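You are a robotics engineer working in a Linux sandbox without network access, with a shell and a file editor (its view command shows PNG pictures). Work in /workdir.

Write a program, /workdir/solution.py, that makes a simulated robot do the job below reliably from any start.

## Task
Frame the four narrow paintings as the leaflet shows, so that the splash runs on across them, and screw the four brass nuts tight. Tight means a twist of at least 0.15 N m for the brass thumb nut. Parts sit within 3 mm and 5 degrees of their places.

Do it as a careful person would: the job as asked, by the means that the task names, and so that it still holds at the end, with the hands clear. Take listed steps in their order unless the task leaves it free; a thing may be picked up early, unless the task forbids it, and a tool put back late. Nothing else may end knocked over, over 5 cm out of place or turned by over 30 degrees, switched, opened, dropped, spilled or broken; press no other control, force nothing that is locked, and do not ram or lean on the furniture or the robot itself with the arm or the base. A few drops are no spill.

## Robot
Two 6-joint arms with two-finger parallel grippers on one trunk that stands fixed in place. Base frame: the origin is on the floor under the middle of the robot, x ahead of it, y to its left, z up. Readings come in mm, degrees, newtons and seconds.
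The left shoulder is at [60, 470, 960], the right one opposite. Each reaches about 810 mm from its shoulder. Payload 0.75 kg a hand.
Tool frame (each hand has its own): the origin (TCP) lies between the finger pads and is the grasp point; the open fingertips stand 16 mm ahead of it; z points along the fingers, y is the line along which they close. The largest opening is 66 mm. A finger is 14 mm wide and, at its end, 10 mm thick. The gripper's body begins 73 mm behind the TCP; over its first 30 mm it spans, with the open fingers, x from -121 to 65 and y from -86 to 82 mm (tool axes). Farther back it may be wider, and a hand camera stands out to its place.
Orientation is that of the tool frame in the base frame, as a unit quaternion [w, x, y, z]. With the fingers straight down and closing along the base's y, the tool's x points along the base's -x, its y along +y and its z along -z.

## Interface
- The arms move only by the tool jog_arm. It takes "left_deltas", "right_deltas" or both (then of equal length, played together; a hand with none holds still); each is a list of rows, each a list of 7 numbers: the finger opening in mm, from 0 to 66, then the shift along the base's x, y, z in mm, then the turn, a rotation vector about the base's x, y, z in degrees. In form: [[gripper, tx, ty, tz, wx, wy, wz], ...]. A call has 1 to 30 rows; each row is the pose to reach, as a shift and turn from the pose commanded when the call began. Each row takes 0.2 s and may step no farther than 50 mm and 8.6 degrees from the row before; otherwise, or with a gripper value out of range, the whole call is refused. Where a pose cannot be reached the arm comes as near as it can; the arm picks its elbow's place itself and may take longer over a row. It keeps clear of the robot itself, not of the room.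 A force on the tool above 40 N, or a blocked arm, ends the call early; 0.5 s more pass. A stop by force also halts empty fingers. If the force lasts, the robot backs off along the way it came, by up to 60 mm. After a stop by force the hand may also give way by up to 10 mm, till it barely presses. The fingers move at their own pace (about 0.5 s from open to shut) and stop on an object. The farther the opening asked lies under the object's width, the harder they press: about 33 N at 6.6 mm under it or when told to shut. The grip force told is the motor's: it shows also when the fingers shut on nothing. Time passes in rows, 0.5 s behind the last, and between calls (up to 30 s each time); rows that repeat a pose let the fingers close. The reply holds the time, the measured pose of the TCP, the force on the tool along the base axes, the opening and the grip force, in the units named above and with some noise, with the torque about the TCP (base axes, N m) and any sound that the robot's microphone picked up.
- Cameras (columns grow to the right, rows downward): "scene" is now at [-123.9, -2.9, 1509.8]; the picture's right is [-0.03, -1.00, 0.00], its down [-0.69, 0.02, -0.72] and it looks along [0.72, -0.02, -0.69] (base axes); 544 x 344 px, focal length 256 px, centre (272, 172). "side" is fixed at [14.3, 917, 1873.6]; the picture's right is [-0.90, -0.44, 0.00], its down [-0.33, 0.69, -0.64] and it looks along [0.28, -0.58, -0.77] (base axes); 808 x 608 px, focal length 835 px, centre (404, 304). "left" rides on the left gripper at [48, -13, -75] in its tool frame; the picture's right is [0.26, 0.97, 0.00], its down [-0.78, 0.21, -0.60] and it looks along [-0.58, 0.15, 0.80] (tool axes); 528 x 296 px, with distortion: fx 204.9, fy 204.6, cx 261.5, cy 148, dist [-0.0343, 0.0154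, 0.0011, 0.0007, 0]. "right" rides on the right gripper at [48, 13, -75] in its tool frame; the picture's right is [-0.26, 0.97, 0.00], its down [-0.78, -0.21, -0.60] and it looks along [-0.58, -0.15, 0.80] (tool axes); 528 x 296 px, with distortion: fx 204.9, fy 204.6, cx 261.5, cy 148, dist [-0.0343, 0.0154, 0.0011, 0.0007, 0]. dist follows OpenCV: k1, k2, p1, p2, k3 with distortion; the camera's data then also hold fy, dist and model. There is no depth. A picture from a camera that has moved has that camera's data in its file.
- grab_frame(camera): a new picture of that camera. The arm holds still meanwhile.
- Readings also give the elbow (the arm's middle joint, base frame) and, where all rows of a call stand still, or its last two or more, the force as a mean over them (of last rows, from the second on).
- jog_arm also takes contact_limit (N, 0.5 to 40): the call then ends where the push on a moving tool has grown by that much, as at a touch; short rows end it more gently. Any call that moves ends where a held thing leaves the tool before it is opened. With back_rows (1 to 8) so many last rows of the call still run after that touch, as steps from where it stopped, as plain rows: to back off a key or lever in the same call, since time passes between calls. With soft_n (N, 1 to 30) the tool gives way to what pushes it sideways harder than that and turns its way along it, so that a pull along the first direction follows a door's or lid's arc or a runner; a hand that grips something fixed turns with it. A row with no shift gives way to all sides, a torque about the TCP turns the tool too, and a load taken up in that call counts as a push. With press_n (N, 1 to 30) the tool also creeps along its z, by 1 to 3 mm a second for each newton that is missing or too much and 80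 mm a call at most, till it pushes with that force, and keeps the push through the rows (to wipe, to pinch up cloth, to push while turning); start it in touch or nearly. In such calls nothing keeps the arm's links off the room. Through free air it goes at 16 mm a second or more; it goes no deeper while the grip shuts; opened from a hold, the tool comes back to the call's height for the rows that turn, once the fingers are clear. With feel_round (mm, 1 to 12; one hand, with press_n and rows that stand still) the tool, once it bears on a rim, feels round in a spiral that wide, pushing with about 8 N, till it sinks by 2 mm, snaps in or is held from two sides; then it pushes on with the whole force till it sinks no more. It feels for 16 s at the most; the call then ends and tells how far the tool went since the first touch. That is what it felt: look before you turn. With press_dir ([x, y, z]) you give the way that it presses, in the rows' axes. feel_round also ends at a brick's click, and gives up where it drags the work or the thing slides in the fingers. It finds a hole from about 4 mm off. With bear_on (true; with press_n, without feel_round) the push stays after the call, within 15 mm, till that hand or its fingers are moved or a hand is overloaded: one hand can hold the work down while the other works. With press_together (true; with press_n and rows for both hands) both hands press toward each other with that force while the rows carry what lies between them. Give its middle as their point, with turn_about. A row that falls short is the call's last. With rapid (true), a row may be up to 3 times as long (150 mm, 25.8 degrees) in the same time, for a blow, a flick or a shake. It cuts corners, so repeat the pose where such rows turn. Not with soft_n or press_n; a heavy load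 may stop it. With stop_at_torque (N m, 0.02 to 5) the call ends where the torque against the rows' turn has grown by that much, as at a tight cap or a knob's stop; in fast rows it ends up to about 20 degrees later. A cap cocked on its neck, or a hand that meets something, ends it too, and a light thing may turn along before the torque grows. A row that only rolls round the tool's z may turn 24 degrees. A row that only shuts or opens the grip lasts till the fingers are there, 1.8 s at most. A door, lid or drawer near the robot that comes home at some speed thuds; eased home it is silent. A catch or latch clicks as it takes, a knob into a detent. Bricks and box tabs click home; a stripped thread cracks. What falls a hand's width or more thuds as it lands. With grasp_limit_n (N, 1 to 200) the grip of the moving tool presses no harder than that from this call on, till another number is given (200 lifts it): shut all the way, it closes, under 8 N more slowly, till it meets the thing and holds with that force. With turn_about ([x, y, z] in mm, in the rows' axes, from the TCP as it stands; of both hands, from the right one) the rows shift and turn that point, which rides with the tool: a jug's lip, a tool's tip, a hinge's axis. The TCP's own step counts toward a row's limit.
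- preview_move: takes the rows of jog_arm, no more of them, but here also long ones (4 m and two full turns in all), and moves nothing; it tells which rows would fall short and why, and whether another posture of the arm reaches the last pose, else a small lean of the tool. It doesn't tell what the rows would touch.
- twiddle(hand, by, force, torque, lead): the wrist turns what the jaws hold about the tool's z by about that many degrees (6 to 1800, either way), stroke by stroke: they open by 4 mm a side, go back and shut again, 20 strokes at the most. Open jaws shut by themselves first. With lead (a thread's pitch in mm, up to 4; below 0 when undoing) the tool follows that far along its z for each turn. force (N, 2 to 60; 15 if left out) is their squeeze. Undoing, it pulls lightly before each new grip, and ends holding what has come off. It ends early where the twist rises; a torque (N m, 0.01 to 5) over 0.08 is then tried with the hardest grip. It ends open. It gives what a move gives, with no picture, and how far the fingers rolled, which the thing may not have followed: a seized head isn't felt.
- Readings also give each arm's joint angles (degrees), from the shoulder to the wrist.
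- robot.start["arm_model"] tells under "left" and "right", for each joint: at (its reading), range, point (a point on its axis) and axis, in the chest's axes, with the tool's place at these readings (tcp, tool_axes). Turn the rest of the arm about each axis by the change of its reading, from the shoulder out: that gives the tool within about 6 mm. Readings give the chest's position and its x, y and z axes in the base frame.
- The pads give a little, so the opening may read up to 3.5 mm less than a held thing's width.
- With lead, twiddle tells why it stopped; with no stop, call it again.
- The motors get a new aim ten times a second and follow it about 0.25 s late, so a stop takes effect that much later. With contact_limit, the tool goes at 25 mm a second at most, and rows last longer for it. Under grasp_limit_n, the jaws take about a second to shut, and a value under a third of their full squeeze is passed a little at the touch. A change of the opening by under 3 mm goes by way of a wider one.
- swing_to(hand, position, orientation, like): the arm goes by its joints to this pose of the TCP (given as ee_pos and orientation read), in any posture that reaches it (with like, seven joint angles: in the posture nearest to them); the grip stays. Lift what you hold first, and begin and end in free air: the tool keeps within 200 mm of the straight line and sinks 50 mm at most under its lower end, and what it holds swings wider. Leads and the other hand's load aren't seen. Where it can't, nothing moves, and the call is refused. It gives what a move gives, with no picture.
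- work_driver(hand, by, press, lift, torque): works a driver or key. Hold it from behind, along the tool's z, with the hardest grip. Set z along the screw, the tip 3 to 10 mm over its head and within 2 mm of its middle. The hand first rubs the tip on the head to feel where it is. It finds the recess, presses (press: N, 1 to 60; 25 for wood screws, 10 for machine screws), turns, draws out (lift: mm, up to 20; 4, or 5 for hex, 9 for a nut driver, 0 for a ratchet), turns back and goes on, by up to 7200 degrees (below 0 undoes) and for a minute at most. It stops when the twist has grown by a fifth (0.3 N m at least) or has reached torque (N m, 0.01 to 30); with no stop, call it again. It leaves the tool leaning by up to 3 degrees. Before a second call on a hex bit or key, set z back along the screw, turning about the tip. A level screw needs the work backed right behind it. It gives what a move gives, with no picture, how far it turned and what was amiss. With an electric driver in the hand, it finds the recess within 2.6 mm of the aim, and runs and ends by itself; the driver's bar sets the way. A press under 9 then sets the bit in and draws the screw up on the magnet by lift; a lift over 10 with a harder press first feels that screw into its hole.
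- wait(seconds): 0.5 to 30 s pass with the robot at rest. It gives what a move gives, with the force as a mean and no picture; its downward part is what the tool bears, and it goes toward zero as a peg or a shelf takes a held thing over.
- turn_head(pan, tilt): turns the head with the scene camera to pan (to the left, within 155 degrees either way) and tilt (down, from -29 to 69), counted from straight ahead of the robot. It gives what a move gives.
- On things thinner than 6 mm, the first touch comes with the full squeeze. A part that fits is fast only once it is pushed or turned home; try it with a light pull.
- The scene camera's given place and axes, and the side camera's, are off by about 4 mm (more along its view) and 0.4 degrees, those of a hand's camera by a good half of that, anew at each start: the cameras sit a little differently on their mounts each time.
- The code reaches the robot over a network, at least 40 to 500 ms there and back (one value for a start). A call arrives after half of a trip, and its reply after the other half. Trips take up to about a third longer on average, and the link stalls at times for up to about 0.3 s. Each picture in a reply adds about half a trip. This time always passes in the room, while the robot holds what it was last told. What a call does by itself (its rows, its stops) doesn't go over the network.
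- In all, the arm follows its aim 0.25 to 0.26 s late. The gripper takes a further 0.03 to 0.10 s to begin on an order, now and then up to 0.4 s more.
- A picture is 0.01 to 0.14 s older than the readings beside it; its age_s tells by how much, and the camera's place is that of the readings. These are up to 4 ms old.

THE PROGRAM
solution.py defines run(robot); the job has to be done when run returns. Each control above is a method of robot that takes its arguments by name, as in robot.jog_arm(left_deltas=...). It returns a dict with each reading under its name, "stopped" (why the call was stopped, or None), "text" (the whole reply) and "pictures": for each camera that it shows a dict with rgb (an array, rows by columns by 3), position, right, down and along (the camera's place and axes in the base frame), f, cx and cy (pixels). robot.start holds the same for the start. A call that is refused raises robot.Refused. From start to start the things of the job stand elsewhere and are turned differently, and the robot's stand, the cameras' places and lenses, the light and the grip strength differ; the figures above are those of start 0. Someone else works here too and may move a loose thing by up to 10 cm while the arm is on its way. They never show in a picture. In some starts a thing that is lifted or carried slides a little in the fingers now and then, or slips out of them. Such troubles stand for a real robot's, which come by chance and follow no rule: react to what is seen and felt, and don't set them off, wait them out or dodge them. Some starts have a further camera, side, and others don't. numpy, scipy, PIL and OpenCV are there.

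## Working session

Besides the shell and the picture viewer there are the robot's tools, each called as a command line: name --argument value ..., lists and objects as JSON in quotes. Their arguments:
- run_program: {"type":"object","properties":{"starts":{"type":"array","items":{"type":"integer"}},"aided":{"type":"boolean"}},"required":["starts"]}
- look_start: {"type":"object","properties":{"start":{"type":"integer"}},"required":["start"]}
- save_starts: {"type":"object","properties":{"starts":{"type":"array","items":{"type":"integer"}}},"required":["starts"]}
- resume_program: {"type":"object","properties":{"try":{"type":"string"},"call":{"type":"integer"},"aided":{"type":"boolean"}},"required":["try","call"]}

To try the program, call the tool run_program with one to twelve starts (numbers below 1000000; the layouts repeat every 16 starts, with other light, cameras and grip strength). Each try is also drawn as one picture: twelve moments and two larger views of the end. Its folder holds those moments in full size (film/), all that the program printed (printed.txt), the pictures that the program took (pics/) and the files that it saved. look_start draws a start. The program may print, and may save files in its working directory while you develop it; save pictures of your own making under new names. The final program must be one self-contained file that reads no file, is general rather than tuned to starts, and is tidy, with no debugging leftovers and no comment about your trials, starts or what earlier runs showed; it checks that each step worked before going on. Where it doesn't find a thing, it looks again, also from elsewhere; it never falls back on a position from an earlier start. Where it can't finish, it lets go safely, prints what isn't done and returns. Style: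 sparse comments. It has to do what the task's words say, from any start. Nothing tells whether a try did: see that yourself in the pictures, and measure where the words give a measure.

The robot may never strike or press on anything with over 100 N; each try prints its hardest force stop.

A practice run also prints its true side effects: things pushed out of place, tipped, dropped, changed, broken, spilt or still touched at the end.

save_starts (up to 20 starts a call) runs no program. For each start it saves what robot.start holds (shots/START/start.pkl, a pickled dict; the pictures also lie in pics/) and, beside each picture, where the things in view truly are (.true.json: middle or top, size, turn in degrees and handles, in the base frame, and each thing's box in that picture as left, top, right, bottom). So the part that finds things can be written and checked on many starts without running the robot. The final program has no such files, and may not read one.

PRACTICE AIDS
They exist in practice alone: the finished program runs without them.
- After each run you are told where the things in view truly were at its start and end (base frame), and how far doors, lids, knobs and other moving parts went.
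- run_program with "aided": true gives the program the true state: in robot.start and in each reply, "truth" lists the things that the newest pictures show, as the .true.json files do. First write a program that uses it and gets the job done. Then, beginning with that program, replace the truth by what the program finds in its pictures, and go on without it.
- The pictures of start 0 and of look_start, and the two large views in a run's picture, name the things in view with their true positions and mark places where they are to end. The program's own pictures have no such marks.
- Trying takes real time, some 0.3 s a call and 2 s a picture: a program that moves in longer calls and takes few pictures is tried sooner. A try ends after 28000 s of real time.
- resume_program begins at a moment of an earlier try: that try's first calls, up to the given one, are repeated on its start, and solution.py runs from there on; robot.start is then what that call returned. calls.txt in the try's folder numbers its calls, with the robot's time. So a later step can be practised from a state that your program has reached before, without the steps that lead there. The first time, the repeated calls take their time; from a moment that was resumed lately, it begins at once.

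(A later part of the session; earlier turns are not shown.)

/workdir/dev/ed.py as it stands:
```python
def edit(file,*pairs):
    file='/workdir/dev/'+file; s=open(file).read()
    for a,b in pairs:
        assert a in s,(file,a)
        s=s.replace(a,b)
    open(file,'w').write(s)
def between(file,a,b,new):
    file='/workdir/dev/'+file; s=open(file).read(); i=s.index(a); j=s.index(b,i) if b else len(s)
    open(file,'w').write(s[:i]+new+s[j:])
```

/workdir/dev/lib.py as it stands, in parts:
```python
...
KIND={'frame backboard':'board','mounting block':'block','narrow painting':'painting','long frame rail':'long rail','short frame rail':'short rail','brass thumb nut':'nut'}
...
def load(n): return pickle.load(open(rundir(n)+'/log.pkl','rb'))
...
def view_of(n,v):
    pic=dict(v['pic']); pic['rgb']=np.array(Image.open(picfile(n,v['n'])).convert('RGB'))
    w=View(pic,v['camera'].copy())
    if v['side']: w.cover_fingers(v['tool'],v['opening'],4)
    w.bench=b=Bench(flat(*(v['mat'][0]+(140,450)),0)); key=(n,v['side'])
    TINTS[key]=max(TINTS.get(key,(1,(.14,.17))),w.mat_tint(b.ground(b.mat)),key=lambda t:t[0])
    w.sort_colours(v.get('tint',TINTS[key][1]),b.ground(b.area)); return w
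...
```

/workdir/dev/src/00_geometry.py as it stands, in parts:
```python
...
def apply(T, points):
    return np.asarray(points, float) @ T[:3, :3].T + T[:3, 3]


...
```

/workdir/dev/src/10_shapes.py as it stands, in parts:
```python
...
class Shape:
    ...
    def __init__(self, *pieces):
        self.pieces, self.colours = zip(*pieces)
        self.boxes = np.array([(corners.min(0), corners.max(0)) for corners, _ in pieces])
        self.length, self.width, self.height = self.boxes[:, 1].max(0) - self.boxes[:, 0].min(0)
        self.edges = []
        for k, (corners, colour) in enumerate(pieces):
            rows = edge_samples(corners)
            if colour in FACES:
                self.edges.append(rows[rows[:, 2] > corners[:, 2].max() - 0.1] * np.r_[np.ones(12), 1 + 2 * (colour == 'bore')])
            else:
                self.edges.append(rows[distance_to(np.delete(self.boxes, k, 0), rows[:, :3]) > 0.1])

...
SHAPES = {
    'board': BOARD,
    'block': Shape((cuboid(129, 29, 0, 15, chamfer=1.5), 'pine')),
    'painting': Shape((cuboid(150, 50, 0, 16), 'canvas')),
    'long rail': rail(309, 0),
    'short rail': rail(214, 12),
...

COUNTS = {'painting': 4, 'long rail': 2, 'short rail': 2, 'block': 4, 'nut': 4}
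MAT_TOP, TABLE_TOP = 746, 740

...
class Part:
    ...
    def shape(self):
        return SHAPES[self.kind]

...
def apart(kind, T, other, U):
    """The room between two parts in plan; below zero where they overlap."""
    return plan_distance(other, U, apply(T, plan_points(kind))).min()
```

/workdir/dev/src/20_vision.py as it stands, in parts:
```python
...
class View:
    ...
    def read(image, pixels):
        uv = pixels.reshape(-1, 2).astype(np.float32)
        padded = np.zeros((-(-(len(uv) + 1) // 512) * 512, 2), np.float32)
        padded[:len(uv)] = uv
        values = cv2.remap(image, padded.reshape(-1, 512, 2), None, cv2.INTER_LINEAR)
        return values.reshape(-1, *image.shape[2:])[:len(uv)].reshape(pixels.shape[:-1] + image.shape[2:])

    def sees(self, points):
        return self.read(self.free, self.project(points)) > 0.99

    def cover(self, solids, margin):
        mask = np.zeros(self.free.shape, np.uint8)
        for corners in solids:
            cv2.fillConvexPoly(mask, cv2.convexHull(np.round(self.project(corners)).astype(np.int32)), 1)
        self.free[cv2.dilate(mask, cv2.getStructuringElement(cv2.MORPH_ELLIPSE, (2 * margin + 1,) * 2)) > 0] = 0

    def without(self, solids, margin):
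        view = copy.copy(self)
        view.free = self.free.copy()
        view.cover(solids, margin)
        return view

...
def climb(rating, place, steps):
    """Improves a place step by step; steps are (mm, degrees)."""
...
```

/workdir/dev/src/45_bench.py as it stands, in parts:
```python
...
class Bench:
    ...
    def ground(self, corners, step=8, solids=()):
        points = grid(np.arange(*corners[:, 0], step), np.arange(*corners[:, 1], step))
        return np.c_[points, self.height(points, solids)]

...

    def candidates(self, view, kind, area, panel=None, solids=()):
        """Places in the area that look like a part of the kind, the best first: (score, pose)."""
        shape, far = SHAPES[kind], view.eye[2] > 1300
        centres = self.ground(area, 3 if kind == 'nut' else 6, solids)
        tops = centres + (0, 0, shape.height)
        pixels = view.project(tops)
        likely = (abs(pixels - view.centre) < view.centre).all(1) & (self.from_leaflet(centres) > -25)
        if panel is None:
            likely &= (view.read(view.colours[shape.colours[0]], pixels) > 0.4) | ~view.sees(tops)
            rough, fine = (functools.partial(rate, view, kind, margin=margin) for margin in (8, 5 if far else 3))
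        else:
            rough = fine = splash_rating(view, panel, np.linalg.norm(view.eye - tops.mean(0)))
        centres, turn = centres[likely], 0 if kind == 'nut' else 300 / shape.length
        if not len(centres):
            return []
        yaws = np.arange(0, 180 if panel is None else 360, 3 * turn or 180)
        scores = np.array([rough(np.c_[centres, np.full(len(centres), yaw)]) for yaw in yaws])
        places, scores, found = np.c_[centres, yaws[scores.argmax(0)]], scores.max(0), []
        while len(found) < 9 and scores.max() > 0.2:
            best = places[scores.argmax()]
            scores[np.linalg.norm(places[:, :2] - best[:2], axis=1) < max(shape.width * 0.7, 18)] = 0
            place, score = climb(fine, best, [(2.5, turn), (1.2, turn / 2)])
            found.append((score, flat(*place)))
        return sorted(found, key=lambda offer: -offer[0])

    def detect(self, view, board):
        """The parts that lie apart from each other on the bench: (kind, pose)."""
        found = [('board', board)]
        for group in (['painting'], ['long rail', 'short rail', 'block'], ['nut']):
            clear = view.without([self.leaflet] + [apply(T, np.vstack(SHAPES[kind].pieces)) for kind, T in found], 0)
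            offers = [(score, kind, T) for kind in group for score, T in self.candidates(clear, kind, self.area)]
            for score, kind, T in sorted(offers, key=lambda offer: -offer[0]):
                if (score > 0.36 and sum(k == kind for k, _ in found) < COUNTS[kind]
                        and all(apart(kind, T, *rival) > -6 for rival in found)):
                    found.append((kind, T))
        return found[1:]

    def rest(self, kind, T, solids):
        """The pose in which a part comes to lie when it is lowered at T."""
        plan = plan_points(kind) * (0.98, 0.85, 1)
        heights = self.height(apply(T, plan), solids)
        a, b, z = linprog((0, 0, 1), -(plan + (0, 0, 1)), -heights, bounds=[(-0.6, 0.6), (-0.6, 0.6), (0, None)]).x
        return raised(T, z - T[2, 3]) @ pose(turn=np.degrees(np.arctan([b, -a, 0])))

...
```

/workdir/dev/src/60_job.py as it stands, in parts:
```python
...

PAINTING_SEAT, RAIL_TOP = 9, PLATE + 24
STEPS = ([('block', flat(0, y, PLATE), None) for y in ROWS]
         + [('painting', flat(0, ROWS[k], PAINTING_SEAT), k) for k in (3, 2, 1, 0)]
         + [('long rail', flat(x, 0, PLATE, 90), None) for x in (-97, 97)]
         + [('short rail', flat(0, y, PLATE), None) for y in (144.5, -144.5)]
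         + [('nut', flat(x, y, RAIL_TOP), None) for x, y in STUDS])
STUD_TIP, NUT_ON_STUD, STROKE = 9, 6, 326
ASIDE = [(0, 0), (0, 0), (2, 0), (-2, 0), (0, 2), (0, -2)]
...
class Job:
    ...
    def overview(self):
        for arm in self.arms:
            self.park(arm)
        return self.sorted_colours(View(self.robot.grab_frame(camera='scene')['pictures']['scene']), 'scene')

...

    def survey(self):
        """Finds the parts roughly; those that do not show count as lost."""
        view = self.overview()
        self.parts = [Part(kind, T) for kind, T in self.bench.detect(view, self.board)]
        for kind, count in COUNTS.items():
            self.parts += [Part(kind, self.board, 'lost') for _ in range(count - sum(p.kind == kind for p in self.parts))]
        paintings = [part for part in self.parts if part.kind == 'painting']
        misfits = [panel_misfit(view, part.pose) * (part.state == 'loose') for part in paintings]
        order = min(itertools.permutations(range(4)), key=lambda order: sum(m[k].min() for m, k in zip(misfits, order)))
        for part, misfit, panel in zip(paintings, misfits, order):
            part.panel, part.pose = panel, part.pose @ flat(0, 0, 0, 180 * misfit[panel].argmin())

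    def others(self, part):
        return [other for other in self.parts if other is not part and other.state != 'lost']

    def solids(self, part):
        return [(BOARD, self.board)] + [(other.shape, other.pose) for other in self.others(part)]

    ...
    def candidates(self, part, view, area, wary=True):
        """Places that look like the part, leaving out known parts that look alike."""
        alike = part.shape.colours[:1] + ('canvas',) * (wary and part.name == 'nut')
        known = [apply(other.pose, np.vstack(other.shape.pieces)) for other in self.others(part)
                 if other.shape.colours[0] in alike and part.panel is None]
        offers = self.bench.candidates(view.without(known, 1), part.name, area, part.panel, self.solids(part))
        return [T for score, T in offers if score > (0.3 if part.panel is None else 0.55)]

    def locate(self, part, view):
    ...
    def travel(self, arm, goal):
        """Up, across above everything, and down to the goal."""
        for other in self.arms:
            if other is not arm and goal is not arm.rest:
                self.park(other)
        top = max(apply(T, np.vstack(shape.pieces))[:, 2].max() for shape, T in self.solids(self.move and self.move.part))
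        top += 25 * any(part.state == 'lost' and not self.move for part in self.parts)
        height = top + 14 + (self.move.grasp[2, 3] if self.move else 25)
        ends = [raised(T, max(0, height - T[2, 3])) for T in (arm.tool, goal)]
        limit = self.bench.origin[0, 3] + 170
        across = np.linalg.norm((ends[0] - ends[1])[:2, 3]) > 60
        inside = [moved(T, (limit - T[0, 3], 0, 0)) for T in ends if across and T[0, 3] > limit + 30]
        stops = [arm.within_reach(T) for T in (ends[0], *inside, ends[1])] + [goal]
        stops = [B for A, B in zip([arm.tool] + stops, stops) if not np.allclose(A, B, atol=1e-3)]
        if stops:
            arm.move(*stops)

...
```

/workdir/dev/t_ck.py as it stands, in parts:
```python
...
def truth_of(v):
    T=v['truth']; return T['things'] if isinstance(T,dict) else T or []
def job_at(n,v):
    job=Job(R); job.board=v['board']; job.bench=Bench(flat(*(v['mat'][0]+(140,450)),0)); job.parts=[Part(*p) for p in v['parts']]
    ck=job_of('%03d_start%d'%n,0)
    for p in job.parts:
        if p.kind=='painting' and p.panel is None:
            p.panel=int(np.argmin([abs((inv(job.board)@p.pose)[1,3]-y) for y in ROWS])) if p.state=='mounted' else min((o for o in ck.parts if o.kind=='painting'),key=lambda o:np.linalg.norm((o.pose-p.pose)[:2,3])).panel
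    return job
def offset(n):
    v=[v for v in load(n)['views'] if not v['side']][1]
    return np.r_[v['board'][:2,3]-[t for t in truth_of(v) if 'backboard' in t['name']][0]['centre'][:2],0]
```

```bash
cd /workdir; cat dev/t_sv.py dev/t_loc.py dev/t_ck.py dev/lib.py dev/crops.py dev/t_plan.py dev/ed.py; diff <(grep -n "def detect" -A28 dev/src_021/45_bench.py) /dev/null
```

```text
# the first survey, done anew, against the truth
exec(open('/workdir/dev/t_ck.py').read())
import time
for s in sys.argv[2:]:
    n=(int(sys.argv[1]),int(s)); v=[v for v in load(n)['views'] if not v['side']][1]; job=job_at(n,v); w=view_of(n,v); job.overview=lambda:w
    t0=time.time(); job.survey(); off=offset(n); out=[]; old=job_of('%03d_start%d'%n,0)
    for t in truth_of(v):
        k=KIND.get(t['name'])
        if k and k!='board':
            d=min([np.linalg.norm(p.pose[:2,3]-off[:2]-t['centre'][:2]) for p in job.parts if p.kind==k] or [999])
            if d>12: out.append('%s %d %d off %.0f'%(k,*t['centre'][:2],d))
    same=all(abs(gap(p.pose,o.pose)).max()<9 for p in job.parts for o in old.parts if p.panel==o.panel and p.panel is not None)
    print(s,'%.1fs'%(time.time()-t0),[p.kind for p in job.parts if p.state=='lost'],out,same)
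# t_loc.py run kind starts : locate again at each first look
exec(open('/workdir/dev/t_ck.py').read())
import re,time
for s in sys.argv[3:]:
    n=(int(sys.argv[1]),int(s)); L=load(n); off=offset(n); out=[]
    calls=sorted({f['n'] for f in L['fits'] if f['members'][0][0]==sys.argv[2] and f['sigma'][0]==4}|{int(l[1:].split()[0]) for l in open(rundir(n)+'/notes.txt') if sys.argv[2]+' is not where' in l and 'TROUBLE' in l})
    for v in L['views']:
        if v['n'] not in calls: continue
        job=job_at(n,v); w=view_of(n,v); aim=apply(v['tool'],(-25,0,100 if v['opening']>65 and v['tool'][2,3]>830 else 30))
        part=min((p for p in job.parts if p.kind==sys.argv[2] and p.state in('loose','staged')),key=lambda p:np.linalg.norm((p.pose[:3,3]-aim)[:2]))
        NOTES.clear(); t0=time.time(); ok=job.locate(part,w); mid=apply(part.pose,(0,0,part.shape.height/2))-off
        t=min((t for t in truth_of(v) if KIND.get(t['name'])==part.name),key=lambda t:np.linalg.norm(t['centre']-mid)); d=mid-t['centre']
        seen=[x for x in NOTES if x[:4]=='seen']; face=[x[5:] for x in NOTES if x[:4]=='face']
        out.append((v['n'],ok,part.kind,d,t['tilt'],tilt_of(part.pose),seen[-1].split()[-2] if seen else '',face[-1:] ,time.time()-t0))
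    for o in out:
        if not o[1] or o[2]!=sys.argv[2] or 40>abs(o[3]).max()>5 or o[4]>6 and abs(o[3]).max()<40 or o[6]<'m0.75' or o[7] and float(o[7][0].split()[1])>.15: print(s,o[0],o[1],o[2],o[3].round(),'tilt %d/%.0f'%o[4:6],o[6],*o[7],'%.1fs'%o[8])
    print(s,len(out),end='; ')
exec(open('/workdir/dev/lib.py').read())
class R: start=pickle.load(open('/workdir/shots/0/start.pkl','rb'))
def job_of(run,n):
    job=Job(R); state=pickle.load(open('/workdir/runs/%s/ck_%s.pkl'%(run,n),'rb'))
    for a,d in zip(job.arms,state.pop('arms')): a.__dict__.update(d)
    job.parts=[Part(**d) for d in state.pop('parts')]; job.__dict__.update(state); job.bench=Bench(job.bench); return job
def desc(m):
    G=m.grasp; tip=apply(G,[(3.6,0,15.7)])[0]
    return '%s%s p%d o%d r%d c%.0f'%(m.arm.side[0].upper(),'' if m.final else '>(%d,%d,%d,%d)'%(*m.goal[:3,3],yaw_of(m.goal)),round(tilt_of(G)),abs(tip[0]),m.roll,m.cost)
NOTES=[]
def note(*a): NOTES.append(' '.join(map(str,a)))
def truth_of(v):
    T=v['truth']; return T['things'] if isinstance(T,dict) else T or []
def job_at(n,v):
    job=Job(R); job.board=v['board']; job.bench=Bench(flat(*(v['mat'][0]+(140,450)),0)); job.parts=[Part(*p) for p in v['parts']]
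    ck=job_of('%03d_start%d'%n,0)
    for p in job.parts:
        if p.kind=='painting' and p.panel is None:
            p.panel=int(np.argmin([abs((inv(job.board)@p.pose)[1,3]-y) for y in ROWS])) if p.state=='mounted' else min((o for o in ck.parts if o.kind=='painting'),key=lambda o:np.linalg.norm((o.pose-p.pose)[:2,3])).panel
    return job
def offset(n):
    v=[v for v in load(n)['views'] if not v['side']][1]
    return np.r_[v['board'][:2,3]-[t for t in truth_of(v) if 'backboard' in t['name']][0]['centre'][:2],0]
import glob,pickle,json,sys,os
from PIL import Image
exec(''.join(open(f).read() for f in sorted(glob.glob('/workdir/dev/src/*.py'))))
np.set_printoptions(precision=2,suppress=True,linewidth=200)
sys.path.insert(0,'/workdir/dev'); from mont import mont
KIND={'frame backboard':'board','mounting block':'block','narrow painting':'painting','long frame rail':'long rail','short frame rail':'short rail','brass thumb nut':'nut'}
def rundir(n): return '/workdir/runs/%03d_start%d'%n
def load(n): return pickle.load(open(rundir(n)+'/log.pkl','rb'))
TINTS={}
def view_of(n,v):
    pic=dict(v['pic']); pic['rgb']=np.array(Image.open(picfile(n,v['n'])).convert('RGB'))
    w=View(pic,v['camera'].copy())
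    if v['side']: w.cover_fingers(v['tool'],v['opening'],4)
    w.bench=b=Bench(flat(*(v['mat'][0]+(140,450)),0)); key=(n,v['side'])
    TINTS[key]=max(TINTS.get(key,(1,(.14,.17))),w.mat_tint(b.ground(b.mat)),key=lambda t:t[0])
    w.sort_colours(v.get('tint',TINTS[key][1]),b.ground(b.area)); return w
def draw(w,items,scale=2,gamma=.8):
    a=cv2.resize((255*(w.rgb/255)**gamma).astype(np.uint8),None,fx=scale,fy=scale,interpolation=cv2.INTER_CUBIC)
    for kind,T,col in items:
        sh=SHAPES.get(kind,FINGERTIP)
        for k,e in sh.outline(apply(inv(T),w.eye)):
            P=apply(T,e[:,:3])
            for u in w.project(P[w.sees(P)]): cv2.circle(a,tuple(int(x) for x in np.round((u+.5)*scale-.5)),0 if scale<2 else 1,col,-1)
    return Image.fromarray(a)
def things(s):
    th={}
    for f in glob.glob(f'/workdir/shots/{s%16}/pics/*.true.json'):
        for t in json.load(open(f))['things']: th[(t['name'],tuple(t['centre']))]=t
    return list(th.values())
def true_parts(s,board):
    T=things(s); b=[t for t in T if 'board' in t['name']][0]['centre']; out=[]
    for t in T:
        k=KIND[t['name']]
        out.append((k,board@flat(t['centre'][0]-b[0],t['centre'][1]-b[1],t['centre'][2]-t['size'][2]/2-746 if not t['tilt'] else t['centre'][2]-SHAPES[k].height/2-746,t['yaw']+90*(k in('painting','board'))),t['tilt']))
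    return out
RUNS10=[(10,s) for s in (19,22,23,24,27,29)]
class Ax:
    C=dict(k=(0,0,0),c=(0,190,190),y=(200,170,0),r=(255,0,0),m=(255,0,255),b=(0,0,255),g=(0,160,0))
    def __init__(s,xr,yr,w=520,h=400,step=(.2,.2)):
        s.a=np.full((h,w,3),255,np.uint8); s.xr,s.yr,s.w,s.h=xr,yr,w,h
        for x in np.arange(np.ceil(xr[0]/step[0])*step[0],xr[1],step[0]): u=s.uv(x,0)[0]; cv2.line(s.a,(u,0),(u,h),(215,)*3); cv2.putText(s.a,'%g'%round(x,3),(u,h-3),0,.35,(0,0,0))
        for y in np.arange(np.ceil(yr[0]/step[1])*step[1],yr[1],step[1]): v=s.uv(0,y)[1]; cv2.line(s.a,(0,v),(w,v),(215,)*3); cv2.putText(s.a,'%g'%round(y,3),(0,v),0,.35,(0,0,0))
    def uv(s,x,y): return int((x-s.xr[0])/(s.xr[1]-s.xr[0])*s.w),int((s.yr[1]-y)/(s.yr[1]-s.yr[0])*s.h)
    def plot(s,X,Y,c='k',r=1):
        for x,y in zip(X,Y): cv2.circle(s.a,s.uv(x,y),r,s.C[c],-1)
    def im(s): return Image.fromarray(s.a)

@functools.cache
def _pics(n):
    files=sorted((f for f in glob.glob(rundir(n)+'/pics/*.png') if not os.path.basename(f).startswith('000')),key=lambda f:int(os.path.basename(f).split('_')[0]))
    calls=[v['n'] for v in load(n)['views']]
    return dict(zip(calls,files[-len(calls):]))
def picfile(n,call): return _pics(n)[call]
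# crops.py run start:call ... : the nut nearest the hand, enlarged
exec(open('/workdir/dev/t_ck.py').read())
ims=[]
for a in sys.argv[2:]:
    s,c=map(int,a.split(':')); n=(int(sys.argv[1]),s); L=load(n); v=min(L['views'],key=lambda v:abs(v['n']-c-.1)); w=view_of(n,v)
    f=max((f for f in L['fits'] if f['n']==v['n'] and 'nut' in f['members'][0][0]),key=lambda f:f['match']); P=apply(f['pose'],(0,0,8))
    u=w.project(P).astype(int); r=int(20*205/np.linalg.norm(P-w.eye))
    ims.append(Image.fromarray(w.rgb.astype(np.uint8)).crop((u[0]-r,u[1]-r,u[0]+r,u[1]+r)).resize((130,130),Image.BICUBIC))
mont(ims,'/workdir/pics/b.png',8)
exec(open('/workdir/dev/lib.py').read())
import time
from multiprocessing import Pool
class R: start=pickle.load(open('/workdir/shots/0/start.pkl','rb'))
def desc(m):
    G=m.grasp; tip=apply(G,[(3.6,0,15.7)])[0]
    return '%s%s p%d o%d r%d c%.0f'%(m.arm.side[0].upper(),'' if m.final else '>(%d,%d,%d,%d)'%(*m.goal[:3,3],yaw_of(m.goal)),round(tilt_of(G))*np.sign(-G[2,0] or 1),abs(tip[0]),m.roll,m.cost)
def one(s):
    b=[t for t in things(s) if 'board' in t['name']][0]['centre']; board=flat(b[0],b[1],746)
    parts=[Part(k,T) for k,T,t in true_parts(s,board) if k!='board']
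    if len(parts)<16: parts.append(Part('nut',flat(400,b[1]+600,740)))
    arms=[Arm(R,x) for x in('left','right')]; bench=Bench(board); out=[]; t0=time.time()
    
    seats=[('block',flat(0,y,6)) for y in ROWS]+[('painting',flat(0,y,9)) for y in ROWS[::-1]]+[('long rail',flat(x,0,6,90)) for x in(-97,97)]+[('short rail',flat(0,y,6)) for y in(144.5,-144.5)]+[('nut',flat(x,y,30)) for x,y in STUDS]
    for n,(k,seat) in enumerate(seats):
        line=[]
        for _ in range(3):
            c=[p for p in parts if p.kind==k and p.state!='placed']
            if k=='painting': c=c[:1]
            if any(p.state=='staged' for p in c): c=[p for p in c if p.state=='staged']
            P=[Planner(arms,bench,board,p,[o for o in parts if o is not p]) for p in c]
            ms=[m for p in P if (m:=p.direct(p.part.pose,board@seat))] or [m for p in P[:2] if (m:=p.plan(board@seat))]
            if not ms: line.append('NONE'); c[0].state='placed'; c[0].pose=board@seat; break
            m=min(ms,key=lambda m:m.cost); line.append(desc(m)); m.part.pose=m.goal; m.part.state='placed' if m.final else 'staged'
            if m.final: break
        if 'NONE' in line or len(line)>1 or m.cost>6 or m.roll or k=='long rail': out.append(k[:2]+str(n)+' '+' + '.join(line))
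    return '%d (%.0fs): '%(s,time.time()-t0)+' | '.join(out)
if __name__=='__main__':
    for l in Pool(2).map(one,[int(a) for a in sys.argv[1:]] or range(16)): print(l)
def edit(file,*pairs):
    file='/workdir/dev/'+file; s=open(file).read()
    for a,b in pairs:
        assert a in s,(file,a)
        s=s.replace(a,b)
    open(file,'w').write(s)
def between(file,a,b,new):
    file='/workdir/dev/'+file; s=open(file).read(); i=s.index(a); j=s.index(b,i) if b else len(s)
    open(file,'w').write(s[:i]+new+s[j:])
1,21d0
< 50:    def detect(self, view, counts, area, taken=(), level=None):
< 51-        """Up to counts[kind] parts of each kind, clear of each other and of the taken (kind, pose)."""
< 52-        found = []
< 53-        for group in (['painting'], ['long rail', 'short rail', 'block'], ['nut']):
< 54-            offers = [offer for kind in group if counts.get(kind)
< 55-                      for offer in self.candidates(view, kind, area, list(taken) + found, counts[kind], level)]
< 56-            for score, kind, T in sorted(offers, key=lambda offer: -offer[0]):
< 57-                if (score > 0.36 and sum(k == kind for k, _ in found) < counts[kind]
< 58-                        and all(apart(kind, T, *rival) > -6 for rival in list(taken) + found)):
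< 59-                    found.append((kind, T))
< 60-        return found
< 61-
< 62-    def refine(self, view, kind, T, others):
< 63-        """Fits a loose part's pose; at the mat's edge it may lie aslant."""
< 64-        inside = self.inside_mat(apply(T, plan_points(kind)))
< 65-        lean = 0.3 if inside.min() > 4 or inside.max() < -4 else 1
< 66-        tilts = np.minimum(lean ** 3 * 350 / np.array([SHAPES[kind].width, SHAPES[kind].length]), 8) + 0.2
< 67-        return fit(view, [(SHAPES[kind], np.eye(4))], T, [4, 4, 3.5 * lean, *tilts, 0.01 if kind == 'nut' else 3],
< 68-                   (6, 4, 2, 2), others)
< 69-
< 70-
```

```bash
cd /workdir; sed -n 20,50p dev/src_021/45_bench.py; python - <<'E'
exec(open('dev/ed.py').read())
between('src/45_bench.py','    def detect(self','    def rest(self','''    def detect(self, view, board):
        """The parts that lie apart from each other on the bench: (kind, pose)."""
        found = [('board', board)]
        for group in (['painting'], ['long rail', 'short rail', 'block'], ['nut']):
            if group == ['nut']:
                view = view.without([self.leaflet] + [apply(T, SHAPES[kind].corners) for kind, T in found if kind == 'painting'], 0)
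            offers = [(score, kind, T) for kind in group for score, T in self.candidates(view, kind, self.area)]
            for score, kind, T in sorted(offers, key=lambda offer: -offer[0]):
                if (score > 0.36 and sum(k == kind for k, _ in found) < COUNTS[kind]
                        and all(apart(kind, T, *rival) > -6 for rival in found)):
                    found.append((kind, T))
        return found[1:]

''')
edit('src/45_bench.py',("likely &= (view.read(view.colours[shape.colours[0]], pixels) > 0.4) | ~view.sees(tops)",
"""coloured, seen = view.read(view.colours[shape.colours[0]], pixels) > 0.4, view.sees(tops)
            likely &= coloured & seen if far or kind == 'nut' else coloured | ~seen"""))
edit('src/10_shapes.py',("        self.boxes = np.array(","        self.corners = np.vstack(self.pieces)\n        self.boxes = np.array("))
edit('src/60_job.py',("np.vstack(other.shape.pieces)","other.shape.corners"),("np.vstack(shape.pieces)","shape.corners"))
E
python dev/t_sv.py 21 33 35 37 39 40 44 45 47 48 50 59 62
```

```text
    def ground(self, corners, step=8):
        points = grid(np.arange(*corners[:, 0], step), np.arange(*corners[:, 1], step))
        return np.c_[points, self.height(points)]

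    def from_leaflet(self, points):
        return (points @ self.leaflet[:, :3].T + self.leaflet[:, 3]).max(1)

    def candidates(self, view, kind, area, taken, count, level):
        """Places in the area that look like a part of the kind: (score, kind, pose)."""
        shape = SHAPES[kind]
        centres = self.ground(area, 3 if kind == 'nut' else 6)
        centres[:, 2] = level or centres[:, 2]
        tops = centres + (0, 0, shape.height)
        colour = view.read(view.colours[shape.colours[0]], view.project(tops))
        centres = centres[((colour > 0.5) | ~view.sees(tops)) & (self.from_leaflet(centres) > 5)]
        for other, U in taken:
            centres = centres[plan_distance(other, U, centres) > shape.width / 2 - 6]
        if not len(centres):
            return
        yaws = np.arange(0, 1 if kind == 'nut' else 180, 900 / shape.length)
        scores = np.array([rate(view, kind, np.c_[centres, np.full(len(centres), yaw)], 8) for yaw in yaws])
        places, scores = np.c_[centres, yaws[scores.argmax(0)]], scores.max(0)
        for _ in range(count + 5):
            if scores.max() < 0.2:
                return
            best, turn = places[scores.argmax()], 300 / shape.length
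            scores[np.linalg.norm(places[:, :2] - best[:2], axis=1) < max(shape.width * 0.7, 18)] = 0
            place, score = climb(view, kind, best, [(2.5, turn), (1.2, turn / 2)], 5 if view.eye[2] > 1200 else 3)
            yield score, kind, flat(*place)

    def detect(self, view, counts, area, taken=(), level=None):
33 2.5s [] [] True
35 2.0s [] ['nut 638 350 off 20', 'nut 548 450 off 16'] True
37 2.1s [] ['nut 606 433 off 16'] True
39 2.0s [] ['block 392 -582 off 13', 'painting 484 463 off 243', 'nut 739 263 off 181'] False
40 2.1s [] [] True
44 2.0s [] ['painting 555 401 off 222'] False
45 1.9s [] ['painting 576 532 off 208'] False
47 2.2s [] ['painting 688 364 off 167'] False
48 1.9s [] [] True
50 2.0s [] [] True
59 1.9s ['nut'] ['nut 641 343 off 180'] True
62 1.9s [] [] True
```

```bash
cd /workdir; python - <<'E'
exec(open('dev/ed.py').read())
edit('src/45_bench.py',("""            if group == ['nut']:
                view = view.without([self.leaflet] + [apply(T, SHAPES[kind].corners) for kind, T in found if kind == 'painting'], 0)
""","""            paintings = [apply(T, SHAPES[kind].corners) for kind, T in found if kind == 'painting' and 'nut' in group]
            view = view.without([self.leaflet] + paintings, 0)
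"""))
E
python dev/t_sv.py 21 33 35 37 39 40 44 45 47 48 50 59 62
```

```text
33 1.9s [] [] True
35 1.8s [] ['nut 638 350 off 20', 'nut 548 450 off 16'] True
37 1.9s [] ['nut 606 433 off 16'] True
39 1.8s ['nut'] ['block 392 -582 off 13', 'nut 739 263 off 181'] True
40 1.8s [] [] True
44 1.8s ['painting'] ['painting 555 401 off 222'] False
45 1.9s [] [] True
47 1.8s ['painting'] ['painting 688 364 off 167'] False
48 1.7s [] [] True
50 1.9s [] [] True
59 2.0s ['nut'] ['nut 641 343 off 180'] True
62 2.0s [] [] True
```

```bash
cd /workdir; cat > dev/t_sv2.py <<'E'
exec(open('/workdir/dev/t_ck.py').read())
import time
for s in sys.argv[2:]:
    n=(int(sys.argv[1]),int(s)); v=[v for v in load(n)['views'] if not v['side']][1]; job=job_at(n,v); w=view_of(n,v)
    off=offset(n); T=[t for t in truth_of(v) if KIND.get(t['name'])=='painting']; t0=time.time(); out=[]
    w=w.without([job.bench.leaflet],0)
    for k in range(4):
        c=job.bench.candidates(w,'painting',job.bench.area,k)
        d=[min((np.linalg.norm(X[:2,3]-off[:2]-t['centre'][:2]),i) for i,t in enumerate(T)) for sc,X in c]
        out.append(' '.join('%.2f:%s'%(sc,'#%d(%d)'%(i,dd) if dd<20 else '-') for (sc,X),(dd,i) in zip(c[:2],d)))
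    print(s,'%.0fs'%(time.time()-t0),' | '.join(out))
E
python dev/t_sv2.py 21 33 35 37 39 40 44 45 47 48 50 59 62
```

```text
Still running in the background as job /tmp/bash_jobs.1000/50f1c90949ee (pid 6607).
```

```bash
cat /tmp/bash_jobs.1000/50f1c90949ee/stdout; kill -- -$(cat /tmp/bash_jobs.1000/50f1c90949ee/pid)
```

```text
(no output)
```

```bash
cd /workdir; python - <<'E'
exec(open('dev/ed.py').read())
edit('src/45_bench.py',("centres = self.ground(area, 3 if kind == 'nut' else 6, solids)","centres = self.ground(area, 3 if kind == 'nut' else 6 if panel is None else 9, solids)"),
("yaws = np.arange(0, 180 if panel is None else 360, 3 * turn or 180)","yaws = np.arange(0, 180, 3 * turn or 180) if panel is None else np.arange(0, 360, 12)"),
("place, score = climb(fine, best, [(2.5, turn), (1.2, turn / 2)])","place, score = climb(fine, best, [(3, 2 * turn), (2, turn), (1.2, turn / 2)][panel is None:])"))
E
timeout 200 python -u dev/t_sv2.py 21 44 47 33 39 45 59
```

```text
44 13s 0.96:#0(8) 0.87:#1(12) | 0.95:#1(2) 0.86:- | 0.91:#2(4) 0.70:- | 0.90:#3(1) 0.81:-
47 11s 0.96:#0(2) 0.88:#1(13) | 0.96:#1(2) 0.88:#0(14) | 0.93:#2(1) 0.69:- | 0.91:#3(2) 0.81:-
33 13s 0.96:#0(0) 0.88:#1(13) | 0.95:#1(1) 0.88:#0(14) | 0.92:#2(1) 0.71:- | 0.91:#3(1) 0.81:-
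39 14s 0.95:#0(2) 0.88:#1(14) | 0.95:#1(2) 0.85:- | 0.92:#2(4) 0.72:- | 0.89:#3(3) 0.82:-
45 13s 0.96:#0(0) 0.89:#1(7) | 0.95:#1(5) 0.86:#0(15) | 0.93:#2(0) 0.70:- | 0.91:#3(2) 0.81:-
59 12s 0.95:#0(0) 0.88:#1(11) | 0.95:#1(1) 0.88:- | 0.90:#2(2) 0.70:- | 0.88:#3(3) 0.78:-
```

```bash
cd /workdir; python - <<'E'
exec(open('dev/ed.py').read())
between('src/45_bench.py','    def detect(self','    def rest(self','''    def detect(self, view, board):
        """All the parts; those that do not show apart from the others are lost."""
        parts = [Part(kind, board, 'lost', panel) for kind, _, panel in STEPS]
        taken, view = [('board', board)], view.without([self.leaflet], 0)
        for group in (['painting'], ['long rail', 'short rail', 'block'], ['nut']):
            sorts = {(part.kind, part.panel) for part in parts if part.kind in group}
            offers = [(score, T, sort) for sort in sorts for score, T in self.candidates(view, *sort, self.area)]
            for _, T, sort in sorted(offers, key=lambda offer: -offer[0]):
                part = next((part for part in parts if (part.kind, part.panel, part.state) == (*sort, 'lost')), None)
                if part and all(apart(part.kind, T, *rival) > -6 for rival in taken):
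                    part.pose, part.state = T, 'loose'
                    taken.append((part.kind, T))
                    view.cover([apply(T, part.shape.corners)] * (part.kind == 'painting' and False), 0)
            if group == ['long rail', 'short rail', 'block']:
                view.cover([apply(T, SHAPES[kind].corners) for kind, T in taken if kind == 'painting'], 0)
        return parts

''')
edit('src/45_bench.py',("                    view.cover([apply(T, part.shape.corners)] * (part.kind == 'painting' and False), 0)\n",""),
("            if group == ['long rail', 'short rail', 'block']:\n                view.cover([apply(T, SHAPES[kind].corners) for kind, T in taken if kind == 'painting'], 0)\n",""),
("            sorts = {","            if 'nut' in group:\n                view.cover([apply(T, SHAPES[kind].corners) for kind, T in taken if kind == 'painting'], 0)\n            sorts = {"),
("def candidates(self, view, kind, area, panel=None, solids=()):","def candidates(self, view, kind, panel, area, solids=()):"),
("        return sorted(found, key=lambda offer: -offer[0])\n","        return sorted((offer for offer in found if offer[0] > (0.33 if panel is None else 0.6)), key=lambda offer: -offer[0])\n"))
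between('src/60_job.py','    def survey(self','    def others(self','''    def survey(self):
        self.parts = self.bench.detect(self.overview(), self.board)

''')
edit('src/60_job.py',("""        offers = self.bench.candidates(view.without(known, 1), part.name, area, part.panel, self.solids(part))
        return [T for score, T in offers if score > (0.3 if part.panel is None else 0.55)]
""","""        return [T for _, T in self.bench.candidates(view.without(known, 1), part.name, part.panel, area, self.solids(part))]
"""))
s=open('dev/src/60_job.py').read()
i=s.index("PAINTING_SEAT, RAIL_TOP"); j=s.index("STUD_TIP, NUT_ON_STUD")
blk=s[i:j]
open('dev/src/60_job.py','w').write(s[:i]+s[j:])
edit('src/10_shapes.py',("COUNTS = {'painting': 4, 'long rail': 2, 'short rail': 2, 'block': 4, 'nut': 4}\n","# Kind, seat on the board and panel, in the leaflet's order.\n".join(blk.split('\n',1)[0]+'\n' if k==0 else blk.split('\n',1)[1] for k in (0,1))))
E
grep -n "COUNTS" dev/src/*.py; grep -n "PAINTING_SEAT, RAIL" -A8 dev/src/10_shapes.py; sed -i "s/job.bench.candidates(w,'painting',job.bench.area,k)/job.bench.candidates(w,'painting',k,job.bench.area)/" dev/t_sv2.py; timeout 400 python -u dev/t_sv.py 21 33 35 37 39 40 44 45 47 48 50 59 62
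```

```text
101:PAINTING_SEAT, RAIL_TOP = 9, PLATE + 24
102-# Kind, seat on the board and panel, in the leaflet's order.
103-STEPS = ([('block', flat(0, y, PLATE), None) for y in ROWS]
104-         + [('painting', flat(0, ROWS[k], PAINTING_SEAT), k) for k in (3, 2, 1, 0)]
105-         + [('long rail', flat(x, 0, PLATE, 90), None) for x in (-97, 97)]
106-         + [('short rail', flat(0, y, PLATE), None) for y in (144.5, -144.5)]
107-         + [('nut', flat(x, y, RAIL_TOP), None) for x, y in STUDS])
108-MAT_TOP, TABLE_TOP = 746, 740
109-
33 17.8s [] [] True
35 19.4s [] ['nut 638 350 off 20', 'nut 548 450 off 16'] True
37 19.0s [] ['nut 606 433 off 16'] True
39 21.5s ['nut'] ['block 392 -582 off 13', 'nut 739 263 off 181'] True
40 23.2s [] [] True
44 22.5s [] [] True
45 22.1s [] [] True
47 25.0s [] [] True
48 21.5s [] [] True
50 23.6s [] [] True
59 24.4s [] [] True
62 21.9s [] [] True
```

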